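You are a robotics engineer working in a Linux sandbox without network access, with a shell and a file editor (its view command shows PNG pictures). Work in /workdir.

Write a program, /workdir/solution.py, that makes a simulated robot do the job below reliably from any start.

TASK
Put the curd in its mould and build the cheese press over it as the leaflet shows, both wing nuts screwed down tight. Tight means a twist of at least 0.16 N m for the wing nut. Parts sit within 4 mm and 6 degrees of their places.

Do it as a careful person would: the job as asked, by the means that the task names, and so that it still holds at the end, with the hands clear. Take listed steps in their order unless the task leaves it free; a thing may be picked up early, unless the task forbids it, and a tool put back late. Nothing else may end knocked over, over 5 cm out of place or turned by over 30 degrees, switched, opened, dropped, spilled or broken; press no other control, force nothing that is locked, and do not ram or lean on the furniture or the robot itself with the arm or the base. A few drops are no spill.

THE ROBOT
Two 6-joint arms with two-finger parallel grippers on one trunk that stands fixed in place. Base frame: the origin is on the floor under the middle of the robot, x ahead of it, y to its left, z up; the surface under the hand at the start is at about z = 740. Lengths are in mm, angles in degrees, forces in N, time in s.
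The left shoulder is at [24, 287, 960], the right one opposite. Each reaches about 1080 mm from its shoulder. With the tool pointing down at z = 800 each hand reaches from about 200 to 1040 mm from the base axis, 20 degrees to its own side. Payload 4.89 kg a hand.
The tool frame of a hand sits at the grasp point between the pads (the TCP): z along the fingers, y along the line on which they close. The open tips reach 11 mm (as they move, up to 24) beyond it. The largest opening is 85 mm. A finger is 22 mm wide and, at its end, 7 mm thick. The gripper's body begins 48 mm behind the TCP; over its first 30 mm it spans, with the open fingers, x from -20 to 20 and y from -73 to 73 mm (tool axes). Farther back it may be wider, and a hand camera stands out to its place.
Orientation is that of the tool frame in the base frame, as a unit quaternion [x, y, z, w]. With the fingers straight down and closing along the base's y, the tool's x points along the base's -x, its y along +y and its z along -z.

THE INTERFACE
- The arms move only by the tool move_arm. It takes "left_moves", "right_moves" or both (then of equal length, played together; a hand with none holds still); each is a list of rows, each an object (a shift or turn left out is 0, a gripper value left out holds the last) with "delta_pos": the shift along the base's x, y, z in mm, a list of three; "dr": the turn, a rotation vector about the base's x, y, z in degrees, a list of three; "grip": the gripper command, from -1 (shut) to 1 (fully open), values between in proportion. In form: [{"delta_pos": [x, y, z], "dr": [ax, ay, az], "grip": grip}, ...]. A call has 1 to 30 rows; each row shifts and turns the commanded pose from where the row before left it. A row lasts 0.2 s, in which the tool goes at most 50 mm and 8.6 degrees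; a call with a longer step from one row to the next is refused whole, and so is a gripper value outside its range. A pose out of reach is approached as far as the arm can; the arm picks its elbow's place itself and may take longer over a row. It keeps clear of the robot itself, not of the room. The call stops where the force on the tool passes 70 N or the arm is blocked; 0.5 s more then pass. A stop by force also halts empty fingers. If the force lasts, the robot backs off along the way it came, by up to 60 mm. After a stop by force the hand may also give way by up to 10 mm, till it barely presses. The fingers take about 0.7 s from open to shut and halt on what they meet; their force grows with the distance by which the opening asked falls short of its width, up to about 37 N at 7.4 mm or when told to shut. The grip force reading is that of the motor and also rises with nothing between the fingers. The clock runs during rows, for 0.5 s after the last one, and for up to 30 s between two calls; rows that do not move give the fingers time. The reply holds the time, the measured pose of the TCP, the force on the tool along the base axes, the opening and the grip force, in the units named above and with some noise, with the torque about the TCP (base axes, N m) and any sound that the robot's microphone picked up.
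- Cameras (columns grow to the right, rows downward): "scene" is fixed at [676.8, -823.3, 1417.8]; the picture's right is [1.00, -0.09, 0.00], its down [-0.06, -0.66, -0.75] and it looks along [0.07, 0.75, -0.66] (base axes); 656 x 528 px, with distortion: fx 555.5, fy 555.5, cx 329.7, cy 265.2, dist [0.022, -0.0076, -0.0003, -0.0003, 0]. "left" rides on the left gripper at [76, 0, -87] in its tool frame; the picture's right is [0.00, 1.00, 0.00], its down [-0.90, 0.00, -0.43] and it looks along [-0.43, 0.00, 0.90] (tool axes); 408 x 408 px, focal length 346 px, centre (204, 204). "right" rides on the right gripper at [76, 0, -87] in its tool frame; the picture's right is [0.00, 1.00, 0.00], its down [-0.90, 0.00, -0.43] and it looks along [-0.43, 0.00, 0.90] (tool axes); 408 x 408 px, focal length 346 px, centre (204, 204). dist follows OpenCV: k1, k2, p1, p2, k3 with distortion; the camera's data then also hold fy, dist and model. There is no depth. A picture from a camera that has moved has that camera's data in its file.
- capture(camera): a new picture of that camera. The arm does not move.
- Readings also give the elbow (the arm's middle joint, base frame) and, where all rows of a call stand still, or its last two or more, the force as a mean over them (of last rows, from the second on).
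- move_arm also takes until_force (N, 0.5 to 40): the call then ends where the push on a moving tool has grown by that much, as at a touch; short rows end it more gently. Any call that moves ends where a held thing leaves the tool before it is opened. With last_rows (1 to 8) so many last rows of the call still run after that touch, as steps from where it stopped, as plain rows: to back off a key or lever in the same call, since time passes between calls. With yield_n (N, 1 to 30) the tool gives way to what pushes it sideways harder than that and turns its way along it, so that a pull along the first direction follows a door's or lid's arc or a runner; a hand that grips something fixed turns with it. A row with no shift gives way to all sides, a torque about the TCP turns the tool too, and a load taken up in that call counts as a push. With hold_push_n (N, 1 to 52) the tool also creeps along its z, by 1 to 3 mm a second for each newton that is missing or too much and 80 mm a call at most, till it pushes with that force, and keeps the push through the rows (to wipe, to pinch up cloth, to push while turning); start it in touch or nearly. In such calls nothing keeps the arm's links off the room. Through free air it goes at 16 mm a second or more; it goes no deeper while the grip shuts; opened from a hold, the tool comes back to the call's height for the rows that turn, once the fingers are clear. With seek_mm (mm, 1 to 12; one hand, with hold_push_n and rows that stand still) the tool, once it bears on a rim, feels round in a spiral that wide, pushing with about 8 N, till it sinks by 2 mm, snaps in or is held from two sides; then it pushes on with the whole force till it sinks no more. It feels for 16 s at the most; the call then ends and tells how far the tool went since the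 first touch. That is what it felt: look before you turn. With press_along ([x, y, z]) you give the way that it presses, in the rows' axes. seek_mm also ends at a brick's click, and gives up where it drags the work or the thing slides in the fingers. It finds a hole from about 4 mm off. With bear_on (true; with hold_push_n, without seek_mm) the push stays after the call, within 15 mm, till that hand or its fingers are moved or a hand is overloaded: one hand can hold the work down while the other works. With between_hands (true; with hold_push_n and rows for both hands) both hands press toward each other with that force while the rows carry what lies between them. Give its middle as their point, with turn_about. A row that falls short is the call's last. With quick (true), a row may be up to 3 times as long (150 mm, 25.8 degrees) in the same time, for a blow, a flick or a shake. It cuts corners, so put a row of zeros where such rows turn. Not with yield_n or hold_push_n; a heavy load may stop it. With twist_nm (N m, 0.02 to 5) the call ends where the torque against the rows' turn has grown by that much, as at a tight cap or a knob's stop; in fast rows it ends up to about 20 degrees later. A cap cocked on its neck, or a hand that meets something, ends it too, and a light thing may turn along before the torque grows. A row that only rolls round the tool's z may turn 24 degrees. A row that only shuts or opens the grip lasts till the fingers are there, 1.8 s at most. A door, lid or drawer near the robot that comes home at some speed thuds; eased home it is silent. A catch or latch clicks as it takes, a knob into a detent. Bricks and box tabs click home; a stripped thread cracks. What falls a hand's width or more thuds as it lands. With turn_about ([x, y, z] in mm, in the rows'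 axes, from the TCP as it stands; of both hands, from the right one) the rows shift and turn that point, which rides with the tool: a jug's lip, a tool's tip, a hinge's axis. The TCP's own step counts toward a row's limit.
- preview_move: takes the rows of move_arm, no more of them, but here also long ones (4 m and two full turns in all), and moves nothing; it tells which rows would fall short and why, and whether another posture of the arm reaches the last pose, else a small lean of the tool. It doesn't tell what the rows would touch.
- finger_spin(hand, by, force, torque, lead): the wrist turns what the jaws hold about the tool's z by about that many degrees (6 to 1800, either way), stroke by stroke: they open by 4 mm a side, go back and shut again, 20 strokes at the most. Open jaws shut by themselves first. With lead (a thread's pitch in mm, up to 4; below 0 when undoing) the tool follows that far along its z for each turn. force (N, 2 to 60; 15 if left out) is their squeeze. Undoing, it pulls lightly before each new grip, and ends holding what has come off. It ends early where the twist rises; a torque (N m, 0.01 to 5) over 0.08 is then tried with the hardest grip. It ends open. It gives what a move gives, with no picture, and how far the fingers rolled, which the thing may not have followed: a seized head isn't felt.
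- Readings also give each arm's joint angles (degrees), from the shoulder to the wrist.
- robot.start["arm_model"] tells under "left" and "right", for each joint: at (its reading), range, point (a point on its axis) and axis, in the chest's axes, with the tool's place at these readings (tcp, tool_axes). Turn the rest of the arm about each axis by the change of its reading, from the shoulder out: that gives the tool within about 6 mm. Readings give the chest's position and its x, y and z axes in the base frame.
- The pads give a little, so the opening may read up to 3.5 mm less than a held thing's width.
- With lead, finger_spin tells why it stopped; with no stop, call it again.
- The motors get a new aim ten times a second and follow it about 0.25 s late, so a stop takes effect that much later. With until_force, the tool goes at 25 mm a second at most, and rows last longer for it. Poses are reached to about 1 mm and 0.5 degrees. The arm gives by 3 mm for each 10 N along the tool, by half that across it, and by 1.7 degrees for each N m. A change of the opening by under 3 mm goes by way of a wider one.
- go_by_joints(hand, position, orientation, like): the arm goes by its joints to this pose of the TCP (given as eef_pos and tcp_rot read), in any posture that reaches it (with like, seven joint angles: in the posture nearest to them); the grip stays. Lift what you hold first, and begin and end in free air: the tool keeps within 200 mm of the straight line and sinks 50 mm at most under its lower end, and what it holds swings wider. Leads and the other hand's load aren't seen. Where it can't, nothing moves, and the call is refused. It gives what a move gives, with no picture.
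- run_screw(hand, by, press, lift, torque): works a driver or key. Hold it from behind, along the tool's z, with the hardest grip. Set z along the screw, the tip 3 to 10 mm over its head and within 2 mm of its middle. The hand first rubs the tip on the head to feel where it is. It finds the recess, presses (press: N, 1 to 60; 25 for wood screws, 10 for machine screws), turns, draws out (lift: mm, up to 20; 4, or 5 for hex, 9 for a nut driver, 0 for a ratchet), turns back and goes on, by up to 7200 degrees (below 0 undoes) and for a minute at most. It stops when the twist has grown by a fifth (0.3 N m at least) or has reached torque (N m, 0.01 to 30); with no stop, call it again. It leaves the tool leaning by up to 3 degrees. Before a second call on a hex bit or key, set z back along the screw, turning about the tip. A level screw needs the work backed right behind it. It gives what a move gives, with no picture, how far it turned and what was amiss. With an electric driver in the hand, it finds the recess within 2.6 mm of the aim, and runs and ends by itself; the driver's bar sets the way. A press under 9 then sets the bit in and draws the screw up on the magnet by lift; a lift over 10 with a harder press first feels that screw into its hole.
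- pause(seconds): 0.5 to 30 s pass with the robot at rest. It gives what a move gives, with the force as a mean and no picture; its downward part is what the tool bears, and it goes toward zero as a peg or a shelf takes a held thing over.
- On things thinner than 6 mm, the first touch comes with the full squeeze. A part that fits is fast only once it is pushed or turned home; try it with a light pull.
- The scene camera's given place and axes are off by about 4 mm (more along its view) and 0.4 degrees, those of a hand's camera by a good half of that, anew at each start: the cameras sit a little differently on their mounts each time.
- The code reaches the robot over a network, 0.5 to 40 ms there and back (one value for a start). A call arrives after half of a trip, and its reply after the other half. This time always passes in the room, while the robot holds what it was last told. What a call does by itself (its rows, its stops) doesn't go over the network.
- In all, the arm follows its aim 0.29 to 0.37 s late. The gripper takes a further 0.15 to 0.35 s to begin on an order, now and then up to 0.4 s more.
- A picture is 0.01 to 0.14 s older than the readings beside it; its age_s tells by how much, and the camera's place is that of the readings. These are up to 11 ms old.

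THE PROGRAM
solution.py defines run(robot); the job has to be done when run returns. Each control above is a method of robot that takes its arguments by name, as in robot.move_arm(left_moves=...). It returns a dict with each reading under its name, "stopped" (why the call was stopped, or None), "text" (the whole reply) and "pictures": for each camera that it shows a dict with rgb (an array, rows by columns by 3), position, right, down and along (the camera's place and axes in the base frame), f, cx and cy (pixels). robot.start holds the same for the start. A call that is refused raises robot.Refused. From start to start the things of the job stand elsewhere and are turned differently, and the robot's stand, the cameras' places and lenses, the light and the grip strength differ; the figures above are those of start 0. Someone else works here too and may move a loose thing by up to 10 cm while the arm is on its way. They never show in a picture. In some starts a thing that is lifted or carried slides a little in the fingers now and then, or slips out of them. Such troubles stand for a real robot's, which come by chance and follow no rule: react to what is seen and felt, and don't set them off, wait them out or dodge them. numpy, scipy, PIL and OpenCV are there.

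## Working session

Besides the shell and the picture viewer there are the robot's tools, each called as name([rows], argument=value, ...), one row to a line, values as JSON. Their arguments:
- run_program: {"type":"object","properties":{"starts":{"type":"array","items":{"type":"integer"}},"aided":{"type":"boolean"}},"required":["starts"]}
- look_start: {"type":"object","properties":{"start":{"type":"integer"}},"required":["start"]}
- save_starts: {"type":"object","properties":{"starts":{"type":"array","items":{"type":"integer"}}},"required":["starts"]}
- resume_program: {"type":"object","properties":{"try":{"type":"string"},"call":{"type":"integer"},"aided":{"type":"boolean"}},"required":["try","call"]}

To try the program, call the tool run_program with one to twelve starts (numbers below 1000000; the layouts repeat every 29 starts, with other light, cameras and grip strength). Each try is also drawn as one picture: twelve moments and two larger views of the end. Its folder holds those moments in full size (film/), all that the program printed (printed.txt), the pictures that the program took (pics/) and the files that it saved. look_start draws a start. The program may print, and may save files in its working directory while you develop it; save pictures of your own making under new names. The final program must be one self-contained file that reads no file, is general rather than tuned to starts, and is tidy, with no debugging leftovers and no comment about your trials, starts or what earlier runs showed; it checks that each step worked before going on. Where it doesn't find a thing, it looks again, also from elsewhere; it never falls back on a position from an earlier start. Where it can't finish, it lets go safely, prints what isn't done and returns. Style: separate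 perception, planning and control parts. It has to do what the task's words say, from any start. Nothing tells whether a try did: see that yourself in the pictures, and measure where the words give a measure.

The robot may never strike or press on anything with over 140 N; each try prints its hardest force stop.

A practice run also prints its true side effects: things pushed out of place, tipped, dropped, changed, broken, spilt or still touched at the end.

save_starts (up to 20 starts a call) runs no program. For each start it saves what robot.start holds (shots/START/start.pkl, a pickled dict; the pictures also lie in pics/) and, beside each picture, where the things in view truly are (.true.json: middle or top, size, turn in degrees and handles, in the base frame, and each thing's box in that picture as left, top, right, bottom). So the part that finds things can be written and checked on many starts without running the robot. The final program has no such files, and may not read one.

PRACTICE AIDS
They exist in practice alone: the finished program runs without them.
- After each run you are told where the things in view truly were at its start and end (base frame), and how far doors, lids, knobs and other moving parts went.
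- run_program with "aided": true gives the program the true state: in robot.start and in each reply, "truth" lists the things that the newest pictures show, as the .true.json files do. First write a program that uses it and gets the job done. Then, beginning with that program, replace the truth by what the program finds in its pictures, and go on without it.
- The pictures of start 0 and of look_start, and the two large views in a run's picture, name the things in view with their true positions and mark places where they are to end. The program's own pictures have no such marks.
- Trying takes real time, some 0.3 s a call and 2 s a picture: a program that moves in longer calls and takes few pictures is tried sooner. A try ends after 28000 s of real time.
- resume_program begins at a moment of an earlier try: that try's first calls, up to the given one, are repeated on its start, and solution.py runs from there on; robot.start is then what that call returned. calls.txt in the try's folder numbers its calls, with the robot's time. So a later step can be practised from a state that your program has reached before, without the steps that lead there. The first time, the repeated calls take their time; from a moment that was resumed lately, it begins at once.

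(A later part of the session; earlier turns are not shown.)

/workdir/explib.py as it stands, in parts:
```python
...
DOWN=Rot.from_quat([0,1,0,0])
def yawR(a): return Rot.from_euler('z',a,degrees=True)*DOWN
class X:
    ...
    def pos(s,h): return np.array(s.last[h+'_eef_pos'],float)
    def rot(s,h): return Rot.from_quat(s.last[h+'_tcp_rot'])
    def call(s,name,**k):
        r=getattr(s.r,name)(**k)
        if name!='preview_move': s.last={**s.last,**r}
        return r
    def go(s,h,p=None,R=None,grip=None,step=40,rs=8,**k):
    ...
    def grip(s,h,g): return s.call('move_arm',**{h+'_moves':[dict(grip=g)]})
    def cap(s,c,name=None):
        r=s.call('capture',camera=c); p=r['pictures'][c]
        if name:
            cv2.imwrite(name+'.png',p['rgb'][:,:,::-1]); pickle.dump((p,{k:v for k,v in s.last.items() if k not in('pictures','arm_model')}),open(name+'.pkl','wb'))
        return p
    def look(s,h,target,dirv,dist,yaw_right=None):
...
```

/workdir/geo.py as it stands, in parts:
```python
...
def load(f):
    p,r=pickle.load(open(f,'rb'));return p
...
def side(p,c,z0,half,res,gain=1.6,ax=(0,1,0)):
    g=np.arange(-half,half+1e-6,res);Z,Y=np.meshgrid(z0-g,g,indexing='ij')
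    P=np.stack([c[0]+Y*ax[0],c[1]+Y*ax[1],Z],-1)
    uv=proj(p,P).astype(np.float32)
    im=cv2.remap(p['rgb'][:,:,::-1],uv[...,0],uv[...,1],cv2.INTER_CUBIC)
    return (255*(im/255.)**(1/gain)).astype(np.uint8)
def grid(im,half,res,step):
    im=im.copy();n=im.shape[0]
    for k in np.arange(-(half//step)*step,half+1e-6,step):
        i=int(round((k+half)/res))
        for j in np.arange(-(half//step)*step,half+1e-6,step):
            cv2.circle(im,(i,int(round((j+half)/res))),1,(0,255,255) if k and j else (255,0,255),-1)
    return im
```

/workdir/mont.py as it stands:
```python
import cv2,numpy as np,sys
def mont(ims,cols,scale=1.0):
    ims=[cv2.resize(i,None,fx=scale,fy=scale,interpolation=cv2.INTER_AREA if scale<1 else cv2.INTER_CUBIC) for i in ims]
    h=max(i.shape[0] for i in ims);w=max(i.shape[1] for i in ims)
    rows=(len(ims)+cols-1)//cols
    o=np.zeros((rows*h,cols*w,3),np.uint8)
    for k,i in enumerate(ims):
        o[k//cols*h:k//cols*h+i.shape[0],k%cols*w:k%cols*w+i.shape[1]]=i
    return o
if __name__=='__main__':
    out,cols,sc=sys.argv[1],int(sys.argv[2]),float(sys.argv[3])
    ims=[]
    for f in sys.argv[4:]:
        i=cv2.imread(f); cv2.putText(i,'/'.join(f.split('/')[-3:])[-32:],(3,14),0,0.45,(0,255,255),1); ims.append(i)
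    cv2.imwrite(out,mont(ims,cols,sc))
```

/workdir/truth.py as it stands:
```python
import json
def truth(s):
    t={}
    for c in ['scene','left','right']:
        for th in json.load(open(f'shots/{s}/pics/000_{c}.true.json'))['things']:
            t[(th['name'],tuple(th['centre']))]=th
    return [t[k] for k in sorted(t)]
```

View /workdir/tmp/m1.png

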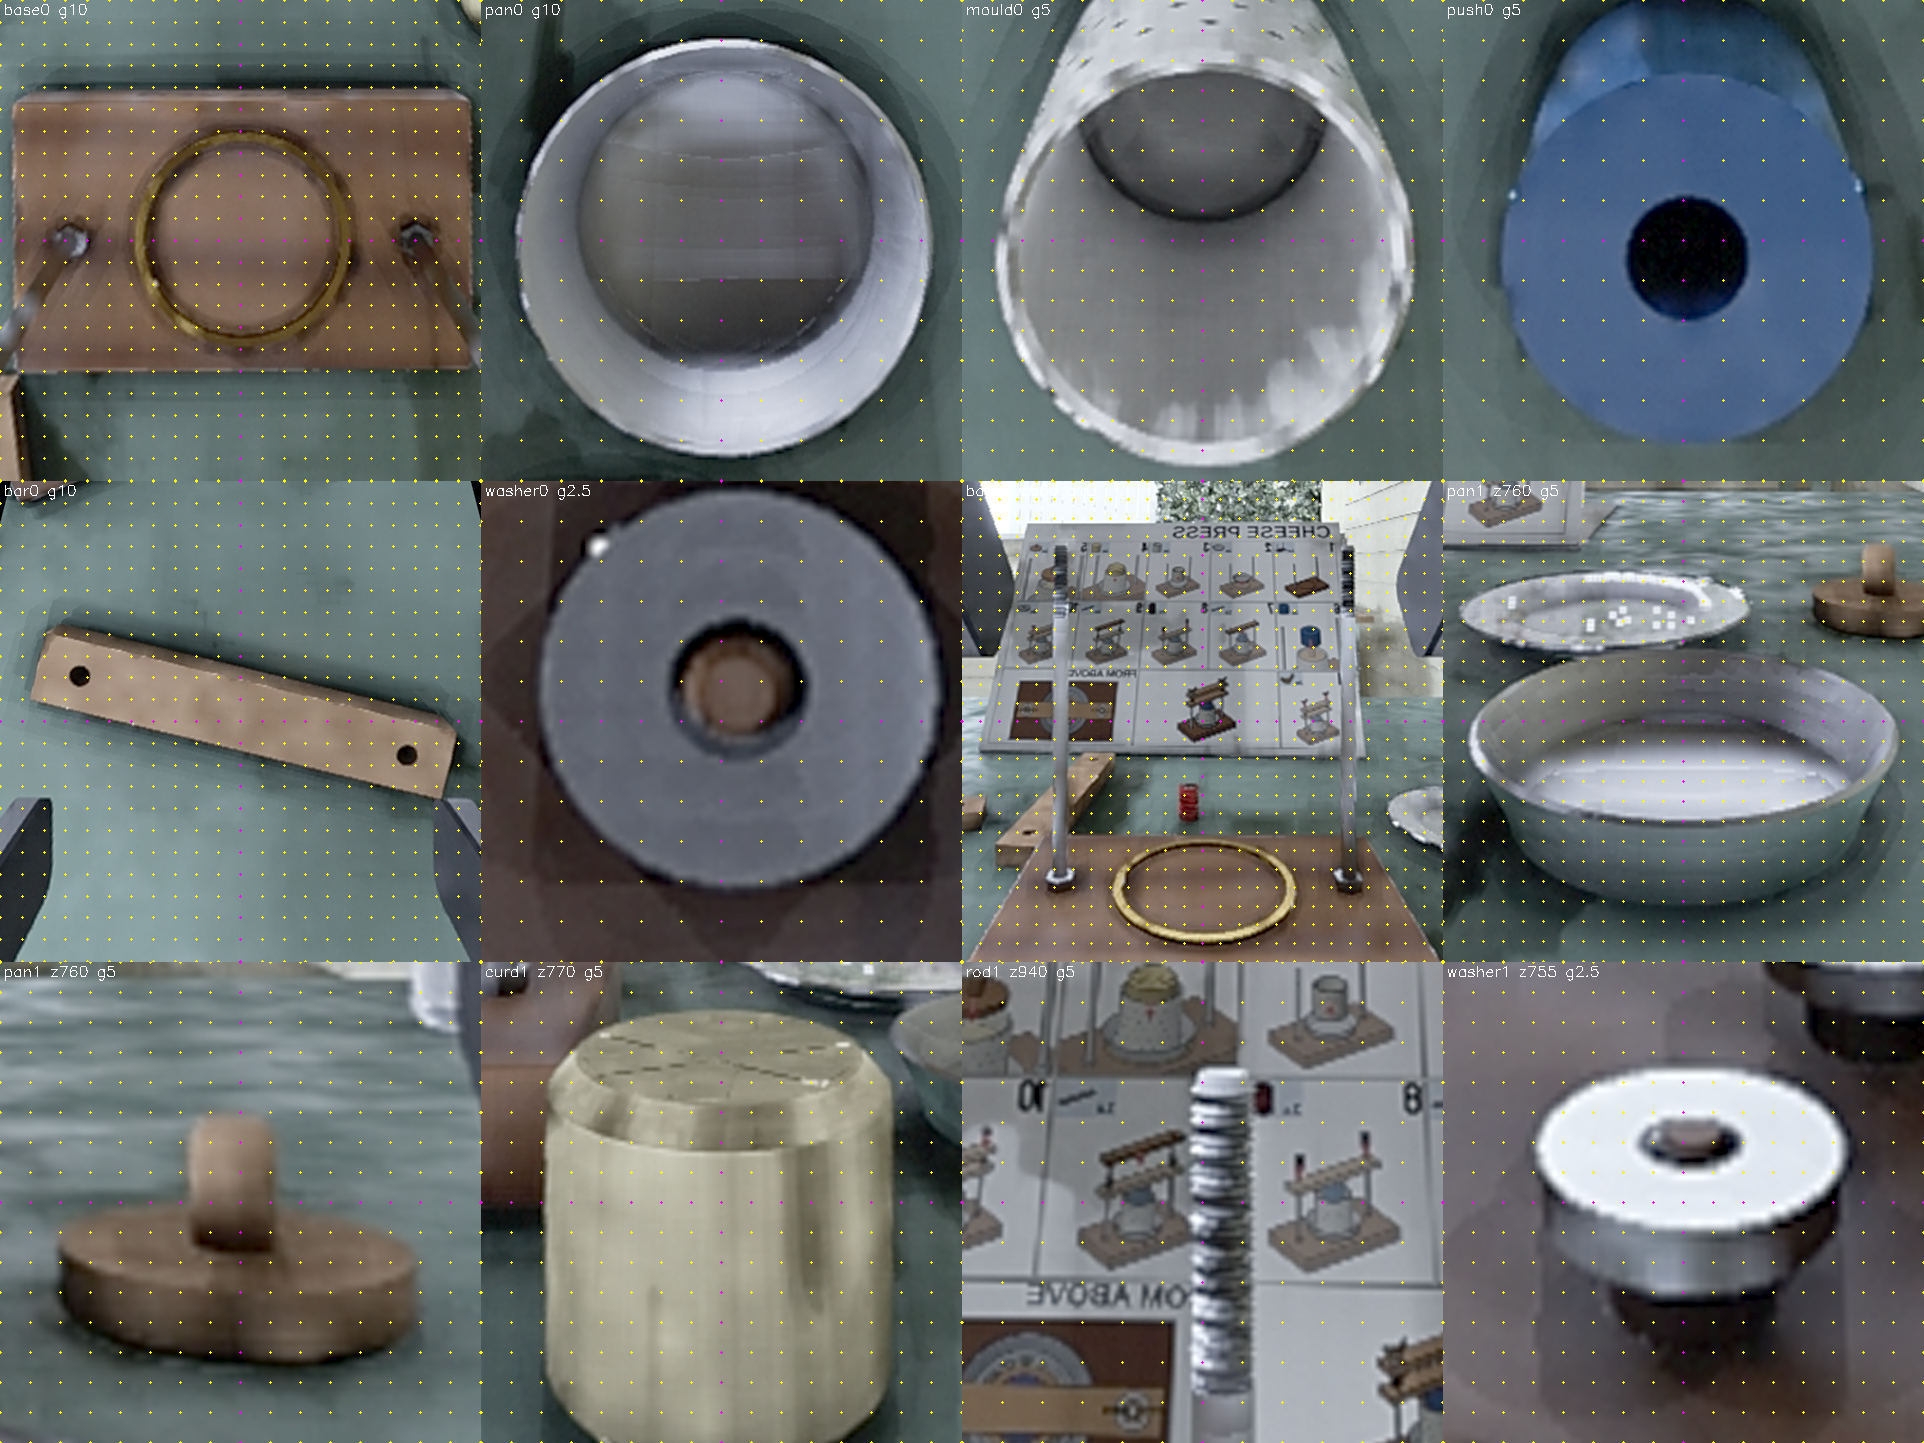

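```bash
cd /workdir; python3 - <<'E'
from truth import truth
import numpy as np,pickle
S=np.array([[60,420],[60,-420]])
def rmax(z): return np.hypot(np.sqrt(817**2-(z+242-960)**2)+100,134)
print(rmax(975),rmax(1000),rmax(760),rmax(860))
for s in range(29):
    T=truth(s);o=f'{s:2d} '
    d=pickle.load(open(f'shots/{s}/start.pkl','rb'))
    a=d['arm_model']
    if s%7==0:print(a['left']['point'][0],a['right']['point'][0],d['chest position'])
    for th in T:
        c=np.array(th['centre'][:2])
        if th['name']=='press base':
            u=np.array([np.cos(np.radians(th['yaw'])),np.sin(np.radians(th['yaw']))])*77
            f=lambda p:np.linalg.norm(S-p,axis=1).round().astype(int)
            o+=f"c{f(c)} r1{f(c+u)} r2{f(c-u)} | "
    for th in T:
        c=np.array(th['centre'][:2]);D=np.linalg.norm(S-c,axis=1)
        if D.min()>895: o+=f"{th['name'].split()[-1]} {D.min():.0f}; "
        if th['name'] in('whey pan','cheese mould','wrapped curd','follower disc','blue pusher') and D[0]>900 and D[1]<D[0]: o+=f"[R:{th['name'].split()[-1]}]"
        if th['name'] in('press spring','wing nut','press bar') and D[1]>900 and D[0]<D[1]: o+=f"[L:{th['name'].split()[-1]}]"
    print(o)
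E
```

```text
885.7206815021563 877.085373084557 925.6699980493829 914.4364493953894
[60.0, 420.0, 0.0] [60.0, -420.0, 0.0] [0.1, -0.3, 960.0]
 0 c[819 771] r1[865 737] r2[778 812] | spring 910; 
 1 c[735 849] r1[712 904] r2[764 798] | bar 939; spring 927; [L:spring]curd 907; 
 2 c[734 811] r1[658 795] r2[810 834] | mould 908; bar 924; spring 903; nut 949; 
 3 c[762 813] r1[830 877] r2[696 752] | nut 970; [R:curd]
 4 c[766 814] r1[811 777] r2[727 856] | curd 896; 
 5 c[800 721] r1[869 781] r2[731 665] | [L:spring]nut 932; 
 6 c[888 836] r1[895 774] r2[887 900] | 
[60.0, 420.0, 0.0] [60.0, -420.0, 0.0] [0.1, 0.2, 960.0]
 7 c[867 857] r1[923 932] r2[814 783] | nut 934; 
 8 c[712 792] r1[647 732] r2[779 855] | nut 912; 
 9 c[713 807] r1[785 862] r2[641 755] | nut 905; 
10 c[817 868] r1[856 830] r2[784 911] | pusher 982; disc 960; bar 910; nut 955; curd 921; 
11 c[825 756] r1[900 774] r2[752 747] | 
12 c[705 755] r1[698 679] r2[721 830] | [L:spring]curd 945; 
13 c[823 910] r1[787 948] r2[865 878] | bar 919; spring 1008; [L:spring]nut 958; 
[60.0, 420.0, 0.0] [60.0, -420.0, 0.0] [-0.1, 0.1, 959.9]
14 c[844 963] r1[781 891] r2[ 910 1035] | bar 927; nut 990; 
15 c[850 771] r1[874 717] r2[833 828] | curd 978; [R:curd]
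16 c[884 927] r1[810 869] r2[959 987] | nut 931; 
17 c[826 948] r1[820 880] r2[ 839 1018] | bar 901; nut 915; 
18 c[853 867] r1[881 820] r2[830 917] | disc 961; bar 982; spring 1024; [L:spring]
19 c[704 740] r1[759 811] r2[654 671] | 
20 c[759 670] r1[821 736] r2[701 607] | 
[60.0, 420.0, 0.0] [60.0, -420.0, 0.0] [0.0, 0.1, 960.0]
21 c[663 819] r1[740 857] r2[587 787] | bar 941; [L:bar]
22 c[794 776] r1[861 841] r2[729 713] | 
23 c[792 819] r1[868 870] r2[718 771] | disc 899; 
24 c[829 766] r1[853 842] r2[812 690] | 
25 c[802 863] r1[744 879] r2[863 853] | 
26 c[712 809] r1[776 876] r2[651 744] | [L:bar]
27 c[905 780] r1[968 851] r2[844 709] | saucer 898; bar 937; pan 986; [R:pan]nut 976; 
[60.0, 420.0, 0.0] [60.0, -420.0, 0.0] [0.1, -0.1, 960.0]
28 c[827 887] r1[863 848] r2[796 931] | bar 967; curd 946; 
```

```bash
cd /workdir; cat explib.py > solution.py; cat >> solution.py <<'E'
def run(robot):
    x=X(robot)
    P=lambda t,h='right':print(t,x.last['clock'],x.pos(h),(x.rot(h)*DOWN.inv()).as_rotvec(degrees=True).round(2),x.last[h+'_wrist_force'],x.last[h+'_opening'],x.last[h+'_grasp_force'],x.last['stopped'])
    P('start')
    x.call('move_arm',right_moves=[dict(delta_pos=[0,0,-40])]*3);P('dz-120')
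    x.call('pause',seconds=0.5);P('pause')
    x.call('pause',seconds=1);P('pause')
    x.call('move_arm',right_moves=[dict(delta_pos=[0,-40,0])]*3);P('dy-120')
    x.call('move_arm',right_moves=[dict(delta_pos=[0,0,0])]);P('zero')
    x.call('move_arm',right_moves=[dict(delta_pos=[0.3,0,0])]);P('dx.3')
    x.call('move_arm',right_moves=[dict(delta_pos=[0.3,0,0])]);P('dx.3')
    x.call('move_arm',right_moves=[dict(delta_pos=[-0.6,0,0])]+[{}]*2);P('dx-.6')
    x.call('move_arm',right_moves=[dict(delta_pos=[0,0,0],dr=[0,0,20])]*3+[{}]*2);P('rz60')
    x.call('move_arm',right_moves=[dict(delta_pos=[0,0,0],dr=[0,0,-20])]*3+[{}]*2);P('rz-60')
    for g in [1,0.6,0,-0.5,-1]:
        x.go('right',[640,-560,775],DOWN,grip=g);x.call('pause',seconds=1);P('over')
        x.call('move_arm',right_moves=[dict(delta_pos=[0,0,-1])]*30,until_force=3);P('touch')
        x.call('pause',seconds=0.5);P('  p')
    x.go('right',[640,-500,1000],DOWN,grip=1)
    # look at the left hand with the right camera
    x.go('left',[600,200,1000],DOWN)
    x.look('right',[570,200,1070],[0,1,-0.001],400,[-1,0,0]);P('look');x.cap('right','handA')
    x.go('left',None,yawR(90));x.cap('right','handB')
    x.grip('left',-0.5);x.cap('right','handC')
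    x.go('left',None,DOWN);x.cap('right','handD')
    x.go('left',[600,400,1000])
    x.go('right',[600,-300,1050],DOWN)
    # drag the base by a rod
    x.go('right',[734,-122,1020],yawR(0),grip=-0.3)
    x.go('right',[734,-122,950]);x.grip('right',-1);P('rod')
    for i in range(4):
        x.go('right',x.pos('right')+[0,-20,0],step=5);P('drag')
    x.grip('right',0);x.go('right',x.pos('right')+[0,0,100]);x.cap('right','after')
E
```

```text
(no output)
```

run_program(starts=[0])

```text
start 0: the program ran to its end; ended at 87 s after 52 calls; force stops 0; side effects: none; picture: runs/006_start0/film.png
truly, at the start (base frame, mm): press base middle [734.0, -45.0, 850.0], turned -90.0 degrees; whey pan middle [733.0, 191.0, 751.0], turned -78.0 degrees; cheese mould middle [639.0, 335.0, 777.0], turned 143.0 degrees; wrapped curd middle [621.0, 91.0, 767.0], turned 179.0 degrees; follower disc middle [888.0, 278.0, 756.0], turned 134.0 degrees; blue pusher middle [838.0, 365.0, 758.0], turned -139.0 degrees; press bar middle [865.0, -318.0, 748.0], turned -104.0 degrees; press spring middle [895.0, -57.0, 754.0], turned -61.0 degrees; thick washer middle [657.0, -363.0, 760.0], turned -67.0 degrees; press bar middle [915.0, -162.0, 748.0], turned -174.0 degrees; press spring middle [632.0, -182.0, 754.0], turned 28.0 degrees; thick washer middle [705.0, -342.0, 760.0], turned -67.0 degrees; wing nut middle [595.0, -344.0, 751.0], turned 7.0 degrees; wing nut middle [770.0, -456.0, 747.0], turned 16.0 degrees; peg board middle [681.0, -353.0, 752.0], turned -67.0 degrees; curd saucer middle [870.0, 160.0, 748.0], turned -90.0 degrees
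truly, at the end (base frame, mm): press base middle [727.0, -122.0, 850.0], turned -83.0 degrees; whey pan middle [733.0, 191.0, 751.0], turned -78.0 degrees; cheese mould middle [639.0, 335.0, 777.0], turned 143.0 degrees; wrapped curd middle [621.0, 91.0, 767.0], turned 179.0 degrees; follower disc middle [888.0, 278.0, 756.0], turned 134.0 degrees; blue pusher middle [838.0, 365.0, 758.0], turned -139.0 degrees; press bar middle [865.0, -318.0, 748.0], turned -104.0 degrees; press spring middle [895.0, -57.0, 754.0], turned -61.0 degrees; thick washer middle [657.0, -363.0, 760.0], turned -67.0 degrees; press bar middle [915.0, -162.0, 748.0], turned -174.0 degrees; press spring middle [632.0, -182.0, 754.0], turned 28.0 degrees; thick washer middle [705.0, -342.0, 760.0], turned -67.0 degrees; wing nut middle [595.0, -344.0, 751.0], turned 7.0 degrees; wing nut middle [770.0, -456.0, 747.0], turned 16.0 degrees; peg board middle [681.0, -353.0, 752.0], turned -67.0 degrees; curd saucer middle [870.0, 160.0, 748.0], turned -90.0 degrees
] [ 0.   -0.11  0.11] [-0.3, 0.5, -0.1] 85.1 0.1 None
touch 21.1 [ 640.7 -560.   750.8] [ 0.   -0.11  0.11] [0.3, 0.0, 1.0] 85.1 0.3 stopped in row 26 (right hand): the force on the tool changed by as much as was asked; the commanded pose now lies on the row's line, as far along as the tool got
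  p 22.1 [ 640.6 -560.   750.8] [ 0.   -0.11  0.11] [0.1, 0.4, 0.5] 85.1 0.3 None
over 25.1 [ 640.3 -559.7  774.4] [ 0.   -0.11  0.11] [-0.2, -0.4, 0.6] 68.1 0.1 None
touch 29.8 [ 639.6 -559.8  756.7] [0. 0. 0.] [0.1, -0.3, 0.7] 68.1 0.2 stopped in row 21 (right hand): the force on the tool changed by as much as was asked; the commanded pose now lies on the row's line, as far along as the tool got
  p 30.9 [ 639.7 -559.8  756.8] [ 0.   -0.11  0.11] [0.2, 0.2, -0.3] 68.1 0.0 None
over 33.8 [ 640.5 -560.7  775. ] [ 0.11  0.34 -0.34] [-0.7, 0.1, -0.1] 42.4 0.1 None
touch 37.2 [ 639.9 -560.1  762.3] [ 0.    0.46 -0.34] [1.1, 0.3, -0.1] 42.4 0.0 stopped in row 15 (right hand): the force on the tool changed by as much as was asked; the commanded pose now lies on the row's line, as far along as the tool got
  p 38.3 [ 640.  -560.2  762.4] [ 0.11  0.34 -0.34] [-0.2, -0.5, -0.2] 42.4 0.1 None
over 41.2 [ 641.1 -559.4  774.5] [ 0.   -0.11  0.11] [0.2, 0.1, -0.1] 21.5 0.0 None
touch 44.5 [ 639.9 -559.6  764.1] [0.   0.   0.11] [0.3, -0.6, 0.4] 21.5 0.2 stopped in row 14 (right hand): the force on the tool changed by as much as was asked; the commanded pose now lies on the row's line, as far along as the tool got
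  p 45.5 [ 640.  -559.6  764.1] [ 0.   -0.11  0.11] [0.3, -0.1, 0.8] 21.5 0.0 None
over 48.5 [ 640.  -559.6  774.6] [ 0.   -0.11  0.11] [0.7, 0.3, 0.4] 0.0 27.9 None
touch 51.6 [ 640.1 -560.3  763.8] [0.   0.   0.11] [0.4, 0.4, 1.6] 0.0 27.8 stopped in row 13 (right hand): the force on the tool changed by as much as was asked; the commanded pose now lies on the row's line, as far along as the tool got
  p 52.6 [ 640.1 -560.3  763.8] [ 0.   -0.11  0.11] [0.2, 0.5, 0.4] 0.0 27.6 None
look 59.1 [ 570.4  -86.9 1103.3] [ 49.95 -49.82  79.44] [-0.3, 0.3, 0.3] 85.1 0.2 None
rod 77.9 [ 736.4 -122.5  950.4] [-0.34 -0.11 -0.11] [-0.6, -4.1, 0.6] 7.4 36.8 None
drag 79.3 [ 736.5 -140.2  950.1] [ 0.11 -0.34 -0.11] [1.8, 2.6, 2.8] 7.4 36.6 None
drag 80.8 [ 735.  -158.6  950.2] [ 0.69 -0.11  0.11] [-1.3, 5.3, 2.9] 7.4 37.0 None
drag 82.2 [ 734.5 -179.9  949.7] [0. 0. 0.] [-2.6, 1.9, 1.0] 7.0 36.4 None
drag 83.6 [ 735.9 -199.5  950.1] [ 0.11 -0.34 -0.34] [3.7, 4.2, 2.6] 7.9 36.8 None
```

```bash
cd /workdir; head -12 runs/006_start0/printed.txt; python3 - <<'E'
from geo import *
from mont import mont
D='runs/006_start0/'
L=lambda n:load(D+n+'.pkl')
ims=[]
for n in 'handA handB handC handD'.split():
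    p,r=pickle.load(open(D+n+'.pkl','rb'));print(r['left_eef_pos'],r['left_opening'])
    c=r['left_eef_pos'];half=160
    im=side(p,c,c[2]+120,half,half/400,ax=(1,0,0),gain=2)
    ims.append(grid(im,half,half/400,20))
cv2.imwrite('tmp/m1.png',mont(ims,2))
E
```

```text
start 0.0 [ 611.4 -456.4 1091.1] [ 0.    0.   -0.11] [0.3, -2.0, 0.3] 85.1 0.1 None
dz-120 1.2 [ 609.3 -456.8  969.3] [ 0.11  0.   -0.11] [-0.1, 0.2, 0.6] 85.1 0.0 None
pause 2.3 [ 609.4 -456.9  969.4] [ 0.    0.   -0.11] [0.3, -0.3, -0.1] 85.1 0.1 None
pause 3.8 [ 609.4 -456.9  969.3] [ 0.    0.   -0.11] [0.0, -1.3, 0.2] 85.1 0.0 None
dy-120 5.2 [ 608.8 -578.4  969.5] [ 0.11 -0.11 -0.11] [0.5, -0.3, -0.3] 85.1 0.0 None
zero 6.0 [ 608.9 -578.3  969.6] [ 0.    0.   -0.11] [0.0, -1.1, -0.4] 85.1 0.1 None
dx.3 6.8 [ 609.8 -577.6  970.5] [ 0.    0.   -0.11] [0.2, 0.5, 0.4] 85.1 0.1 None
dx.3 7.6 [ 611.1 -577.5  970.6] [ 0.    0.   -0.11] [-0.4, -0.9, 0.9] 85.1 0.1 None
dx-.6 8.8 [ 611.  -576.6  970.6] [ 0.    0.   -0.11] [-0.1, -0.5, 0.4] 85.1 0.2 None
rz60 10.5 [ 611.  -576.6  970.6] [ 0.12  0.   60.1 ] [-0.2, 0.8, 0.7] 85.1 0.0 None
rz-60 12.1 [ 611.  -576.7  970.8] [ 0.   -0.11  0.  ] [1.2, 0.3, -1.0] 85.1 0.0 None
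over 15.2 [ 640.1 -560.8  774.5] [ 0.   -0.11  0.11] [-0.3, 0.5, -0.1] 85.1 0.1 None
[599.6, 199.4, 999.2] 85.0
[600.0, 199.6, 1000.4] 85.0
[600.0, 199.5, 1000.5] 21.4
[600.9, 199.6, 1000.3] 21.4
```

View /workdir/tmp/m1.png

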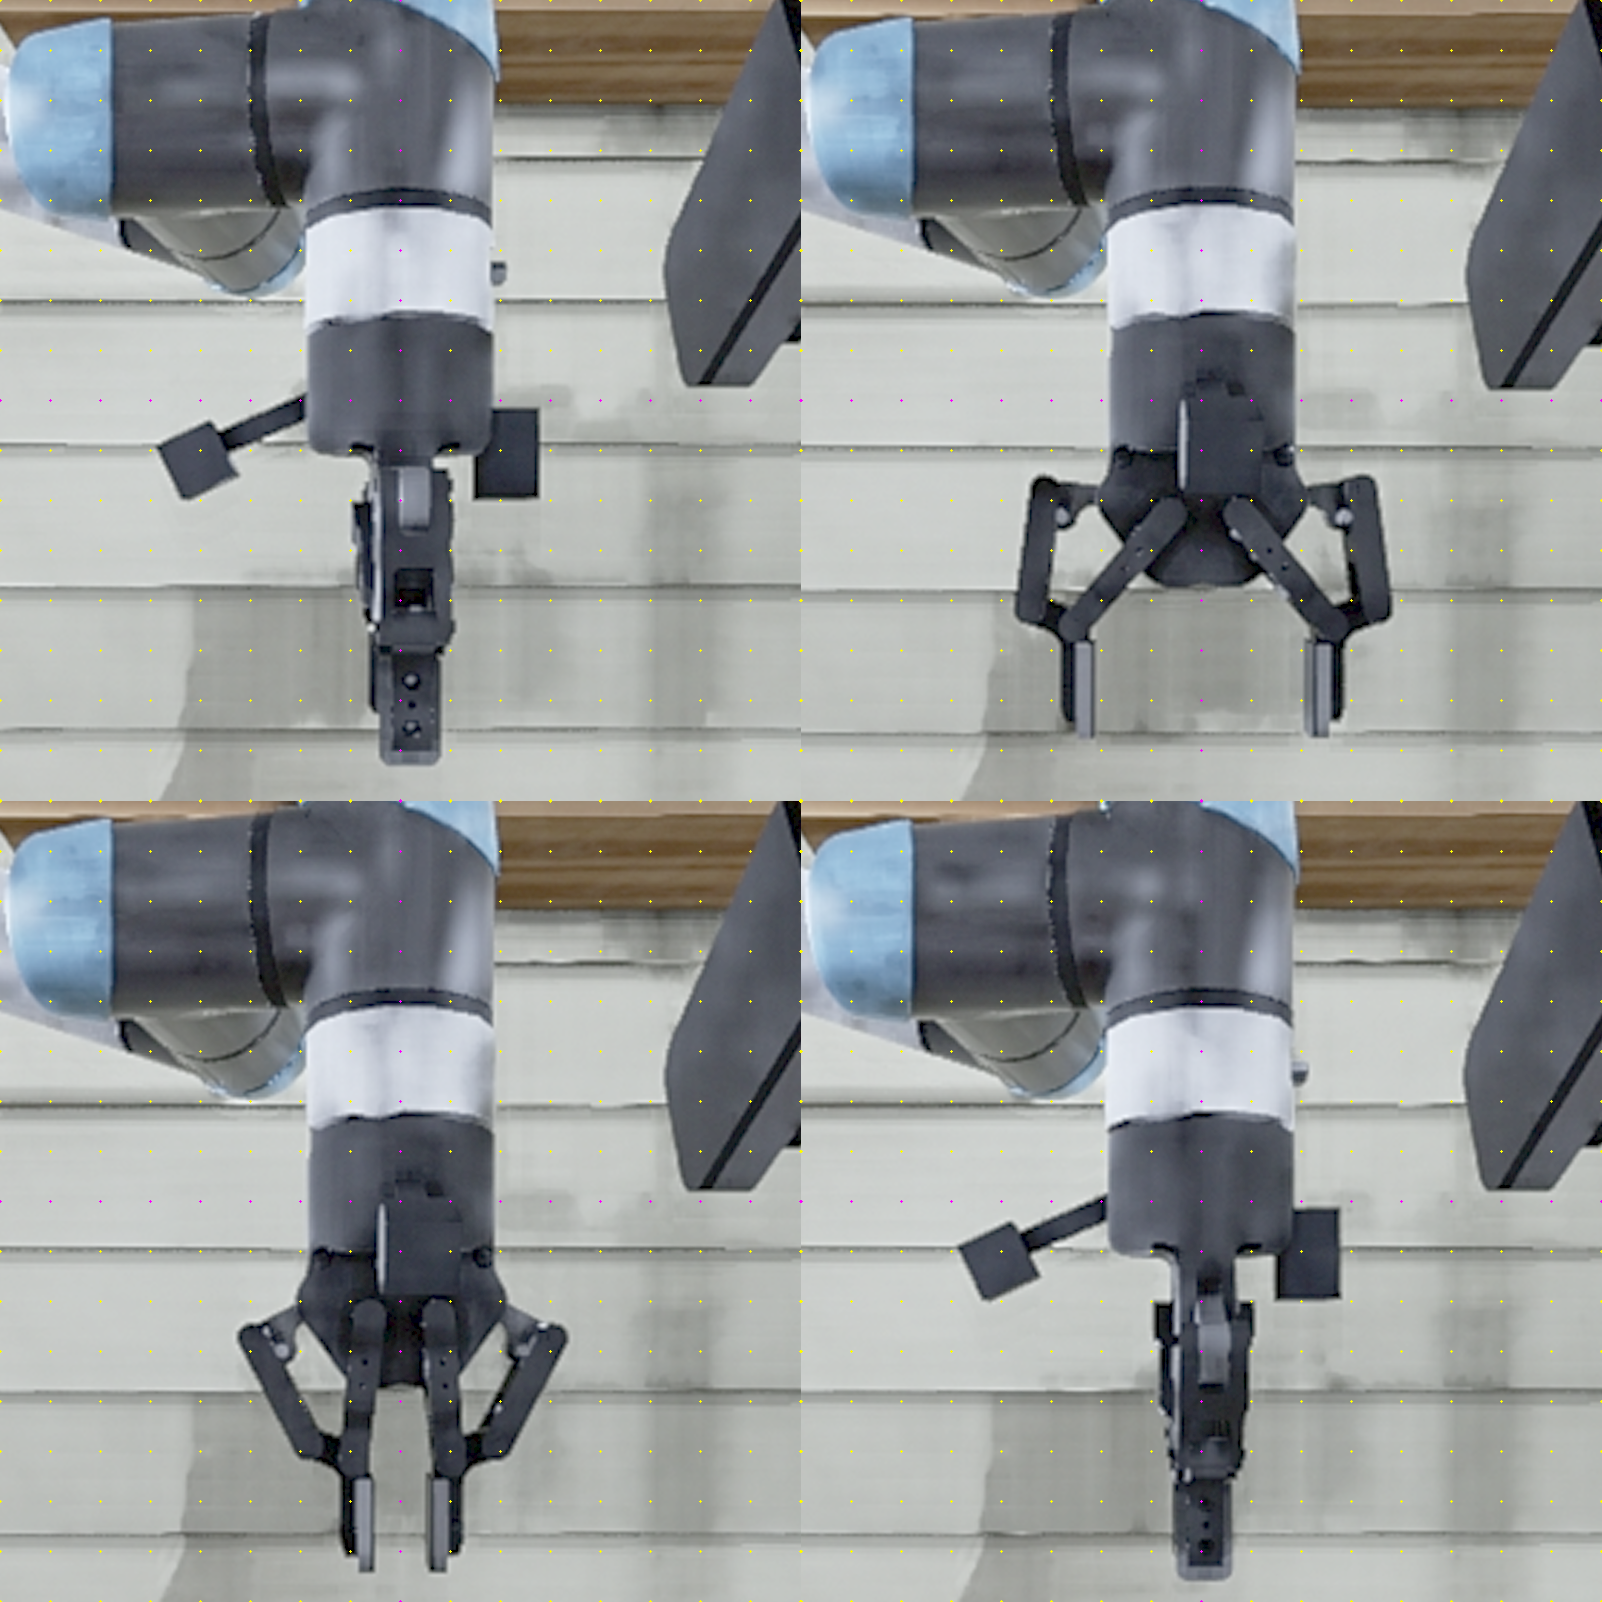

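```bash
cd /workdir; cat explib.py > solution.py; cat >> solution.py <<'E'
def run(robot):
    x=X(robot)
    h='right';cmd=x.pos(h).copy();out=[]
    def mv(t,rows,**k):
        nonlocal cmd
        x.call('move_arm',right_moves=[dict(delta_pos=list(map(float,r))) for r in rows],**k)
        cmd=cmd+np.sum(rows,0)
        out.append(f"{t:10s} t={x.last['clock']} err {(x.pos(h)-cmd).round(1)} rot {(x.rot(h)*DOWN.inv()).as_rotvec(degrees=True).round(1)}")
    mv('zero',[[0,0,0]])
    mv('big',[[20,20,-30]]*3)
    for i in range(5): mv('tiny',[[0.01,0,0]])
    mv('big',[[20,20,-10]]*3)
    mv('tiny*5',[[0.01,0,0]]*5)
    mv('tiny*5',[[0.01,0,0]]*5)
    mv('big+0',[[-20,20,10]]*3+[[0,0,0]]*3)
    mv('tiny',[[0.01,0,0]])
    mv('big+slow',[[20,-20,-10]]*3+[[0,0,-0.3]]*5)
    mv('big+slow',[[-20,-20,10]]*3+[[0,0,-0.3]]*5)
    for i in range(4): mv('x+.3',[[0.3,0,0]])
    for i in range(4): mv('x-.3',[[-0.3,0,0]])
    for i in range(3): mv('y+1',[[0,1,0]])
    for i in range(3): mv('y-1',[[0,-1,0]])
    for i in range(4): mv('z-2',[[0,0,-2]])
    for i in range(3): mv('z-1*5',[[0,0,-1]]*5)
    for i in range(3): mv('z-1*5uf',[[0,0,-1]]*5,until_force=5)
    for i in range(3): mv('z-5*3uf',[[0,0,-5]]*3,until_force=5)
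    for i in range(3): mv('z+5*3',[[0,0,5]]*3)
    print('\n'.join(out))
E
```

```text
(no output)
```

run_program(starts=[0])

```text
start 0: the program ran to its end; ended at 50 s after 44 calls; force stops 0; side effects: none; picture: runs/007_start0/film.png
truly, at the start (base frame, mm): press base middle [734.0, -45.0, 850.0], turned -90.0 degrees; whey pan middle [733.0, 191.0, 751.0], turned -78.0 degrees; cheese mould middle [639.0, 335.0, 777.0], turned 143.0 degrees; wrapped curd middle [621.0, 91.0, 767.0], turned 179.0 degrees; follower disc middle [888.0, 278.0, 756.0], turned 134.0 degrees; blue pusher middle [838.0, 365.0, 758.0], turned -139.0 degrees; press bar middle [865.0, -318.0, 748.0], turned -104.0 degrees; press spring middle [895.0, -57.0, 754.0], turned -61.0 degrees; thick washer middle [657.0, -363.0, 760.0], turned -67.0 degrees; press bar middle [915.0, -162.0, 748.0], turned -174.0 degrees; press spring middle [632.0, -182.0, 754.0], turned 28.0 degrees; thick washer middle [705.0, -342.0, 760.0], turned -67.0 degrees; wing nut middle [595.0, -344.0, 751.0], turned 7.0 degrees; wing nut middle [770.0, -456.0, 747.0], turned 16.0 degrees; peg board middle [681.0, -353.0, 752.0], turned -67.0 degrees; curd saucer middle [870.0, 160.0, 748.0], turned -90.0 degrees
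truly, at the end (base frame, mm): press base middle [734.0, -45.0, 850.0], turned -90.0 degrees; whey pan middle [733.0, 191.0, 751.0], turned -78.0 degrees; cheese mould middle [639.0, 335.0, 777.0], turned 143.0 degrees; wrapped curd middle [621.0, 91.0, 767.0], turned 179.0 degrees; follower disc middle [888.0, 278.0, 756.0], turned 134.0 degrees; blue pusher middle [838.0, 365.0, 758.0], turned -139.0 degrees; press bar middle [865.0, -318.0, 748.0], turned -104.0 degrees; press spring middle [895.0, -57.0, 754.0], turned -61.0 degrees; thick washer middle [657.0, -363.0, 760.0], turned -67.0 degrees; press bar middle [915.0, -162.0, 748.0], turned -174.0 degrees; press spring middle [632.0, -182.0, 754.0], turned 28.0 degrees; thick washer middle [705.0, -342.0, 760.0], turned -67.0 degrees; wing nut middle [595.0, -344.0, 751.0], turned 7.0 degrees; wing nut middle [770.0, -456.0, 747.0], turned 16.0 degrees; peg board middle [681.0, -353.0, 752.0], turned -67.0 degrees; curd saucer middle [870.0, 160.0, 748.0], turned -90.0 degrees
iny       t=3.5 err [-1.9 -1.3 -0.4] rot [ 0.   0.  -0.1]
tiny       t=4.3 err [-1.9 -1.3 -0.4] rot [ 0.   0.  -0.1]
tiny       t=5.1 err [-1.9 -1.3 -0.4] rot [ 0.   0.  -0.1]
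tiny       t=5.9 err [-1.9 -1.3 -0.4] rot [ 0.   0.  -0.1]
tiny       t=6.7 err [-1.9 -1.3 -0.4] rot [ 0.   0.  -0.1]
big        t=7.9 err [-0.2 -0.7 -0.7] rot [-0.1  0.1 -0.1]
tiny*5     t=9.6 err [-0.6 -1.  -0.5] rot [ 0.   0.  -0.1]
tiny*5     t=11.2 err [-0.6 -1.  -0.6] rot [ 0.   0.  -0.1]
big+0      t=13.0 err [-0.1 -0.3 -1.5] rot [ 0.   0.  -0.1]
tiny       t=13.8 err [-0.2 -0.3 -1.5] rot [ 0.   0.  -0.1]
big+slow   t=16.0 err [ 0.  -0.1 -0.4] rot [ 0.   0.  -0.1]
big+slow   t=18.2 err [-0.2  0.3 -0.1] rot [ 0.   0.  -0.1]
x+.3       t=19.1 err [-0.6  0.3 -0.1] rot [ 0.   0.  -0.1]
x+.3       t=19.9 err [ 0.1  0.5 -0.3] rot [ 0.   0.  -0.1]
x+.3       t=20.7 err [-0.3  0.5 -0.2] rot [ 0.   0.  -0.1]
x+.3       t=21.5 err [-0.6  0.5 -0.2] rot [ 0.   0.  -0.1]
x-.3       t=22.3 err [-0.3  0.5 -0.2] rot [ 0.   0.  -0.1]
x-.3       t=23.2 err [ 0.   0.5 -0.2] rot [ 0.   0.  -0.1]
x-.3       t=24.0 err [ 0.3  0.5 -0.2] rot [ 0.   0.  -0.1]
x-.3       t=24.8 err [ 0.6  0.5 -0.2] rot [ 0.   0.  -0.1]
y+1        t=25.6 err [-0.1  0.3 -0.2] rot [ 0.  -0.1 -0.1]
y+1        t=26.4 err [-0.3  0.2  0. ] rot [ 0.   0.  -0.1]
y+1        t=27.2 err [-0.3  0.3 -0.1] rot [ 0.   0.  -0.1]
y-1        t=28.1 err [-0.3  0.3  0.9] rot [ 0.   0.  -0.1]
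y-1        t=28.9 err [-0.3  0.5  1.1] rot [ 0.   0.  -0.1]
y-1        t=29.7 err [-0.3  0.4  1.2] rot [ 0.   0.  -0.1]
z-2        t=30.5 err [-0.1 -0.7 -0.2] rot [ 0.   0.  -0.1]
z-2        t=31.3 err [ 0.   0.4 -0.1] rot [ 0.   0.  -0.1]
z-2        t=32.1 err [-0.1  0.7 -0.4] rot [ 0.   0.  -0.1]
z-2        t=33.0 err [-0.2  0.6 -0.4] rot [ 0.   0.  -0.1]
z-1*5      t=34.6 err [-0.2  0.5  0.1] rot [ 0.   0.  -0.1]
z-1*5      t=36.2 err [-0.3  0.7  0. ] rot [ 0.   0.  -0.1]
z-1*5      t=37.8 err [ 0.1  0.4 -0.4] rot [ 0.  -0.1 -0.1]
z-1*5uf    t=39.4 err [0.1 0.8 0.6] rot [ 0.   0.  -0.1]
z-1*5uf    t=41.1 err [0.2 0.6 0. ] rot [ 0.   0.  -0.1]
z-1*5uf    t=42.7 err [ 0.  -0.1  0.5] rot [ 0.   0.  -0.1]
z-5*3uf    t=43.9 err [0.4 0.1 0.3] rot [ 0.   0.  -0.1]
z-5*3uf    t=45.1 err [ 0.3 -0.2 -0.8] rot [ 0.   0.  -0.1]
z-5*3uf    t=46.3 err [ 0.1  0.  -0.8] rot [ 0.   0.  -0.1]
z+5*3      t=47.5 err [0.1 0.  0.2] rot [ 0.  -0.1 -0.1]
z+5*3      t=48.8 err [-0.3  0.1  0.5] rot [ 0.  -0.1 -0.1]
z+5*3      t=50.0 err [-0.2  0.8 -0.1] rot [ 0.   0.  -0.1]
```

```bash
cd /workdir; mkdir -p src
cat > src/kin.py <<'E'
import numpy as np
from scipy.spatial.transform import Rotation

UP = np.array([0.0, 0.0, 1.0])


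def unit(v):
    v = np.asarray(v, float)
    return v / np.linalg.norm(v, axis=-1, keepdims=True)


def spin(axis, degrees):
    return Rotation.from_rotvec(unit(axis) * degrees, degrees=True).as_matrix()


def heading(degrees):
    return np.array([np.cos(np.radians(degrees)), np.sin(np.radians(degrees)), 0.0])


def wrap(degrees, period=360.0):
    return (degrees + period / 2) % period - period / 2


def pose(R=None, p=(0, 0, 0)):
    T = np.eye(4)
    if R is not None:
        T[:3, :3] = R
    T[:3, 3] = p
    return T


def shifted(T, by):
    return pose(T[:3, :3], T[:3, 3] + by)


def place(T, points):
    return np.asarray(points, float) @ T[:3, :3].T + T[:3, 3]


def inverse(T):
    return pose(T[:3, :3].T, -T[:3, :3].T @ T[:3, 3])


def down(yaw):
    return spin(UP, yaw) @ np.diag([-1.0, 1.0, -1.0])


def tip_reach(opening):
    return -32.8 + np.sqrt(57.0 ** 2 - (opening / 2 - 5.8) ** 2)


class Linkage:
    UPPER, FORE, OFFSET, WRIST, TOOL = 425.0, 392.0, 134.0, 100.0, 242.0
    LOW = np.array([-165, -90, 10, -60, 15, -170.0])
    HIGH = np.array([165, 108, 158, 268, 165, 170.0])

    def __init__(self, shoulder):
        self.shoulder = np.asarray(shoulder, float)
        self.side = np.sign(self.shoulder[1])

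    def solve(self, T):
        x, z = T[:3, 0], T[:3, 2]
        w = T[:3, 3] - self.TOOL * z - self.shoulder
        reach = w[0] ** 2 + w[1] ** 2 - self.OFFSET ** 2
        if reach <= 0:
            return None
        reach = np.sqrt(reach)
        phi = np.arctan2(w[1], w[0]) + np.arctan2(self.side * self.OFFSET, reach)
        u, n = np.array([np.cos(phi), np.sin(phi), 0]), np.array([-np.sin(phi), np.cos(phi), 0])
        theta = np.arctan2(-z[2], z @ u)
        link = np.sin(theta) * u + np.cos(theta) * UP
        a, h = reach - self.WRIST * np.sin(theta), w[2] - self.WRIST * np.cos(theta)
        c = (a * a + h * h - self.UPPER ** 2 - self.FORE ** 2) / (2 * self.UPPER * self.FORE)
        if abs(c) > 1:
            return None
        elbow = np.arccos(c)
        lift = np.arctan2(a, h) - np.arctan2(self.FORE * np.sin(elbow), self.UPPER + self.FORE * c)
        roll = np.arctan2(self.side * (np.cross(link, x) @ z), -link @ x)
        return np.degrees([-self.side * phi, lift, elbow, lift + elbow + np.pi / 2 - theta,
                           np.arccos(np.clip(-self.side * (z @ n), -1, 1)), roll])

    def reaches(self, T):
        q = self.solve(T)
        return q is not None and bool(np.all((q > self.LOW) & (q < self.HIGH)))

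    def attitude(self, q):
        u, n = heading(-self.side * q[0]), heading(90 - self.side * q[0])
        theta, swing = np.radians(q[1] + q[2] - q[3] + 90), np.radians(q[4])
        link = np.sin(theta) * u + np.cos(theta) * UP
        z = np.sin(swing) * (np.cos(theta) * u - np.sin(theta) * UP) - self.side * np.cos(swing) * n
        x = spin(-self.side * z, q[5]) @ -link
        return np.stack([x, np.cross(z, x), z], 1)
E
python3 - <<'E'
import sys;sys.path.insert(0,'src')
from kin import *
import pickle,glob
for f in ['runs/006_start0/handA.pkl','runs/005_start0/rod1.pkl','runs/004_start0/leaf3.pkl','runs/006_start0/handB.pkl']:
    p,r=pickle.load(open(f,'rb'))
    for h,s in(('left',420),('right',-420)):
        L=Linkage([60,s,960]);T=pose(Rotation.from_quat(r[h+'_tcp_rot']).as_matrix(),r[h+'_eef_pos'])
        q=L.solve(T);print(None if q is None else q.round(1),r[h+'_joint angles'],None if q is None else np.abs(L.attitude(q)-T[:3,:3]).max().round(5))
from truth import truth
for t in truth(24):print(t['name'],t['centre'],t['yaw'])
E
```

```text
[  8.9  13.4  96.3 109.7  90.    8.9] [9.0, 13.4, 0.0, 96.3, 109.7, 90.0, 8.9] 0.0
[ -2.1   6.9 108.1 110.7  25.9 -94.6] [-2.1, 6.9, 0.0, 108.0, 110.5, 26.0, -94.7] 0.0
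[-1.7  6.4 89.3 95.7 89.8 -1.9] [-1.7, 6.4, 0.0, 89.3, 95.7, 89.8, -1.9] 0.0
[ 19.4  24.4 110.8 180.6 104.6  13.2] [19.3, 24.4, 0.0, 110.8, 180.6, 104.5, 13.3] 0.0
None [20.8, 70.7, 0.0, 1.5, 95.5, 98.1, 19.1] None
[-22.3   6.7  89.3  96.   90.  -22.2] [-22.3, 6.6, 0.0, 89.3, 96.0, 90.0, -22.2] 0.0
[  8.9  13.4  96.2 109.5  90.   99.1] [8.9, 13.4, 0.0, 96.1, 109.5, 90.0, 99.0] 0.0
[ -2.2   7.  108.  110.2  25.9 -94.9] [-2.2, 6.9, 0.0, 108.1, 110.5, 25.9, -94.7] 0.0
blue pusher [751.0, 273.0, 758.0] -66.0
cheese mould [509.0, 142.0, 777.0] -119.0
curd saucer [770.0, 160.0, 748.0] -90.0
follower disc [635.0, 372.0, 756.0] 68.0
peg board [609.0, -307.0, 752.0] -89.0
press bar [752.0, -361.0, 748.0] -80.0
press bar [852.0, -300.0, 748.0] -79.0
press base [736.0, -60.0, 850.0] 39.0
press spring [563.0, -93.0, 754.0] -103.0
press spring [699.0, -209.0, 754.0] -116.0
thick washer [583.0, -307.0, 760.0] -89.0
thick washer [635.0, -306.0, 760.0] -89.0
whey pan [632.0, 144.0, 751.0] -96.0
wing nut [548.0, -153.0, 751.0] 105.0
wing nut [647.0, -457.0, 751.0] -143.0
wrapped curd [843.0, 292.0, 767.0] -151.0
```

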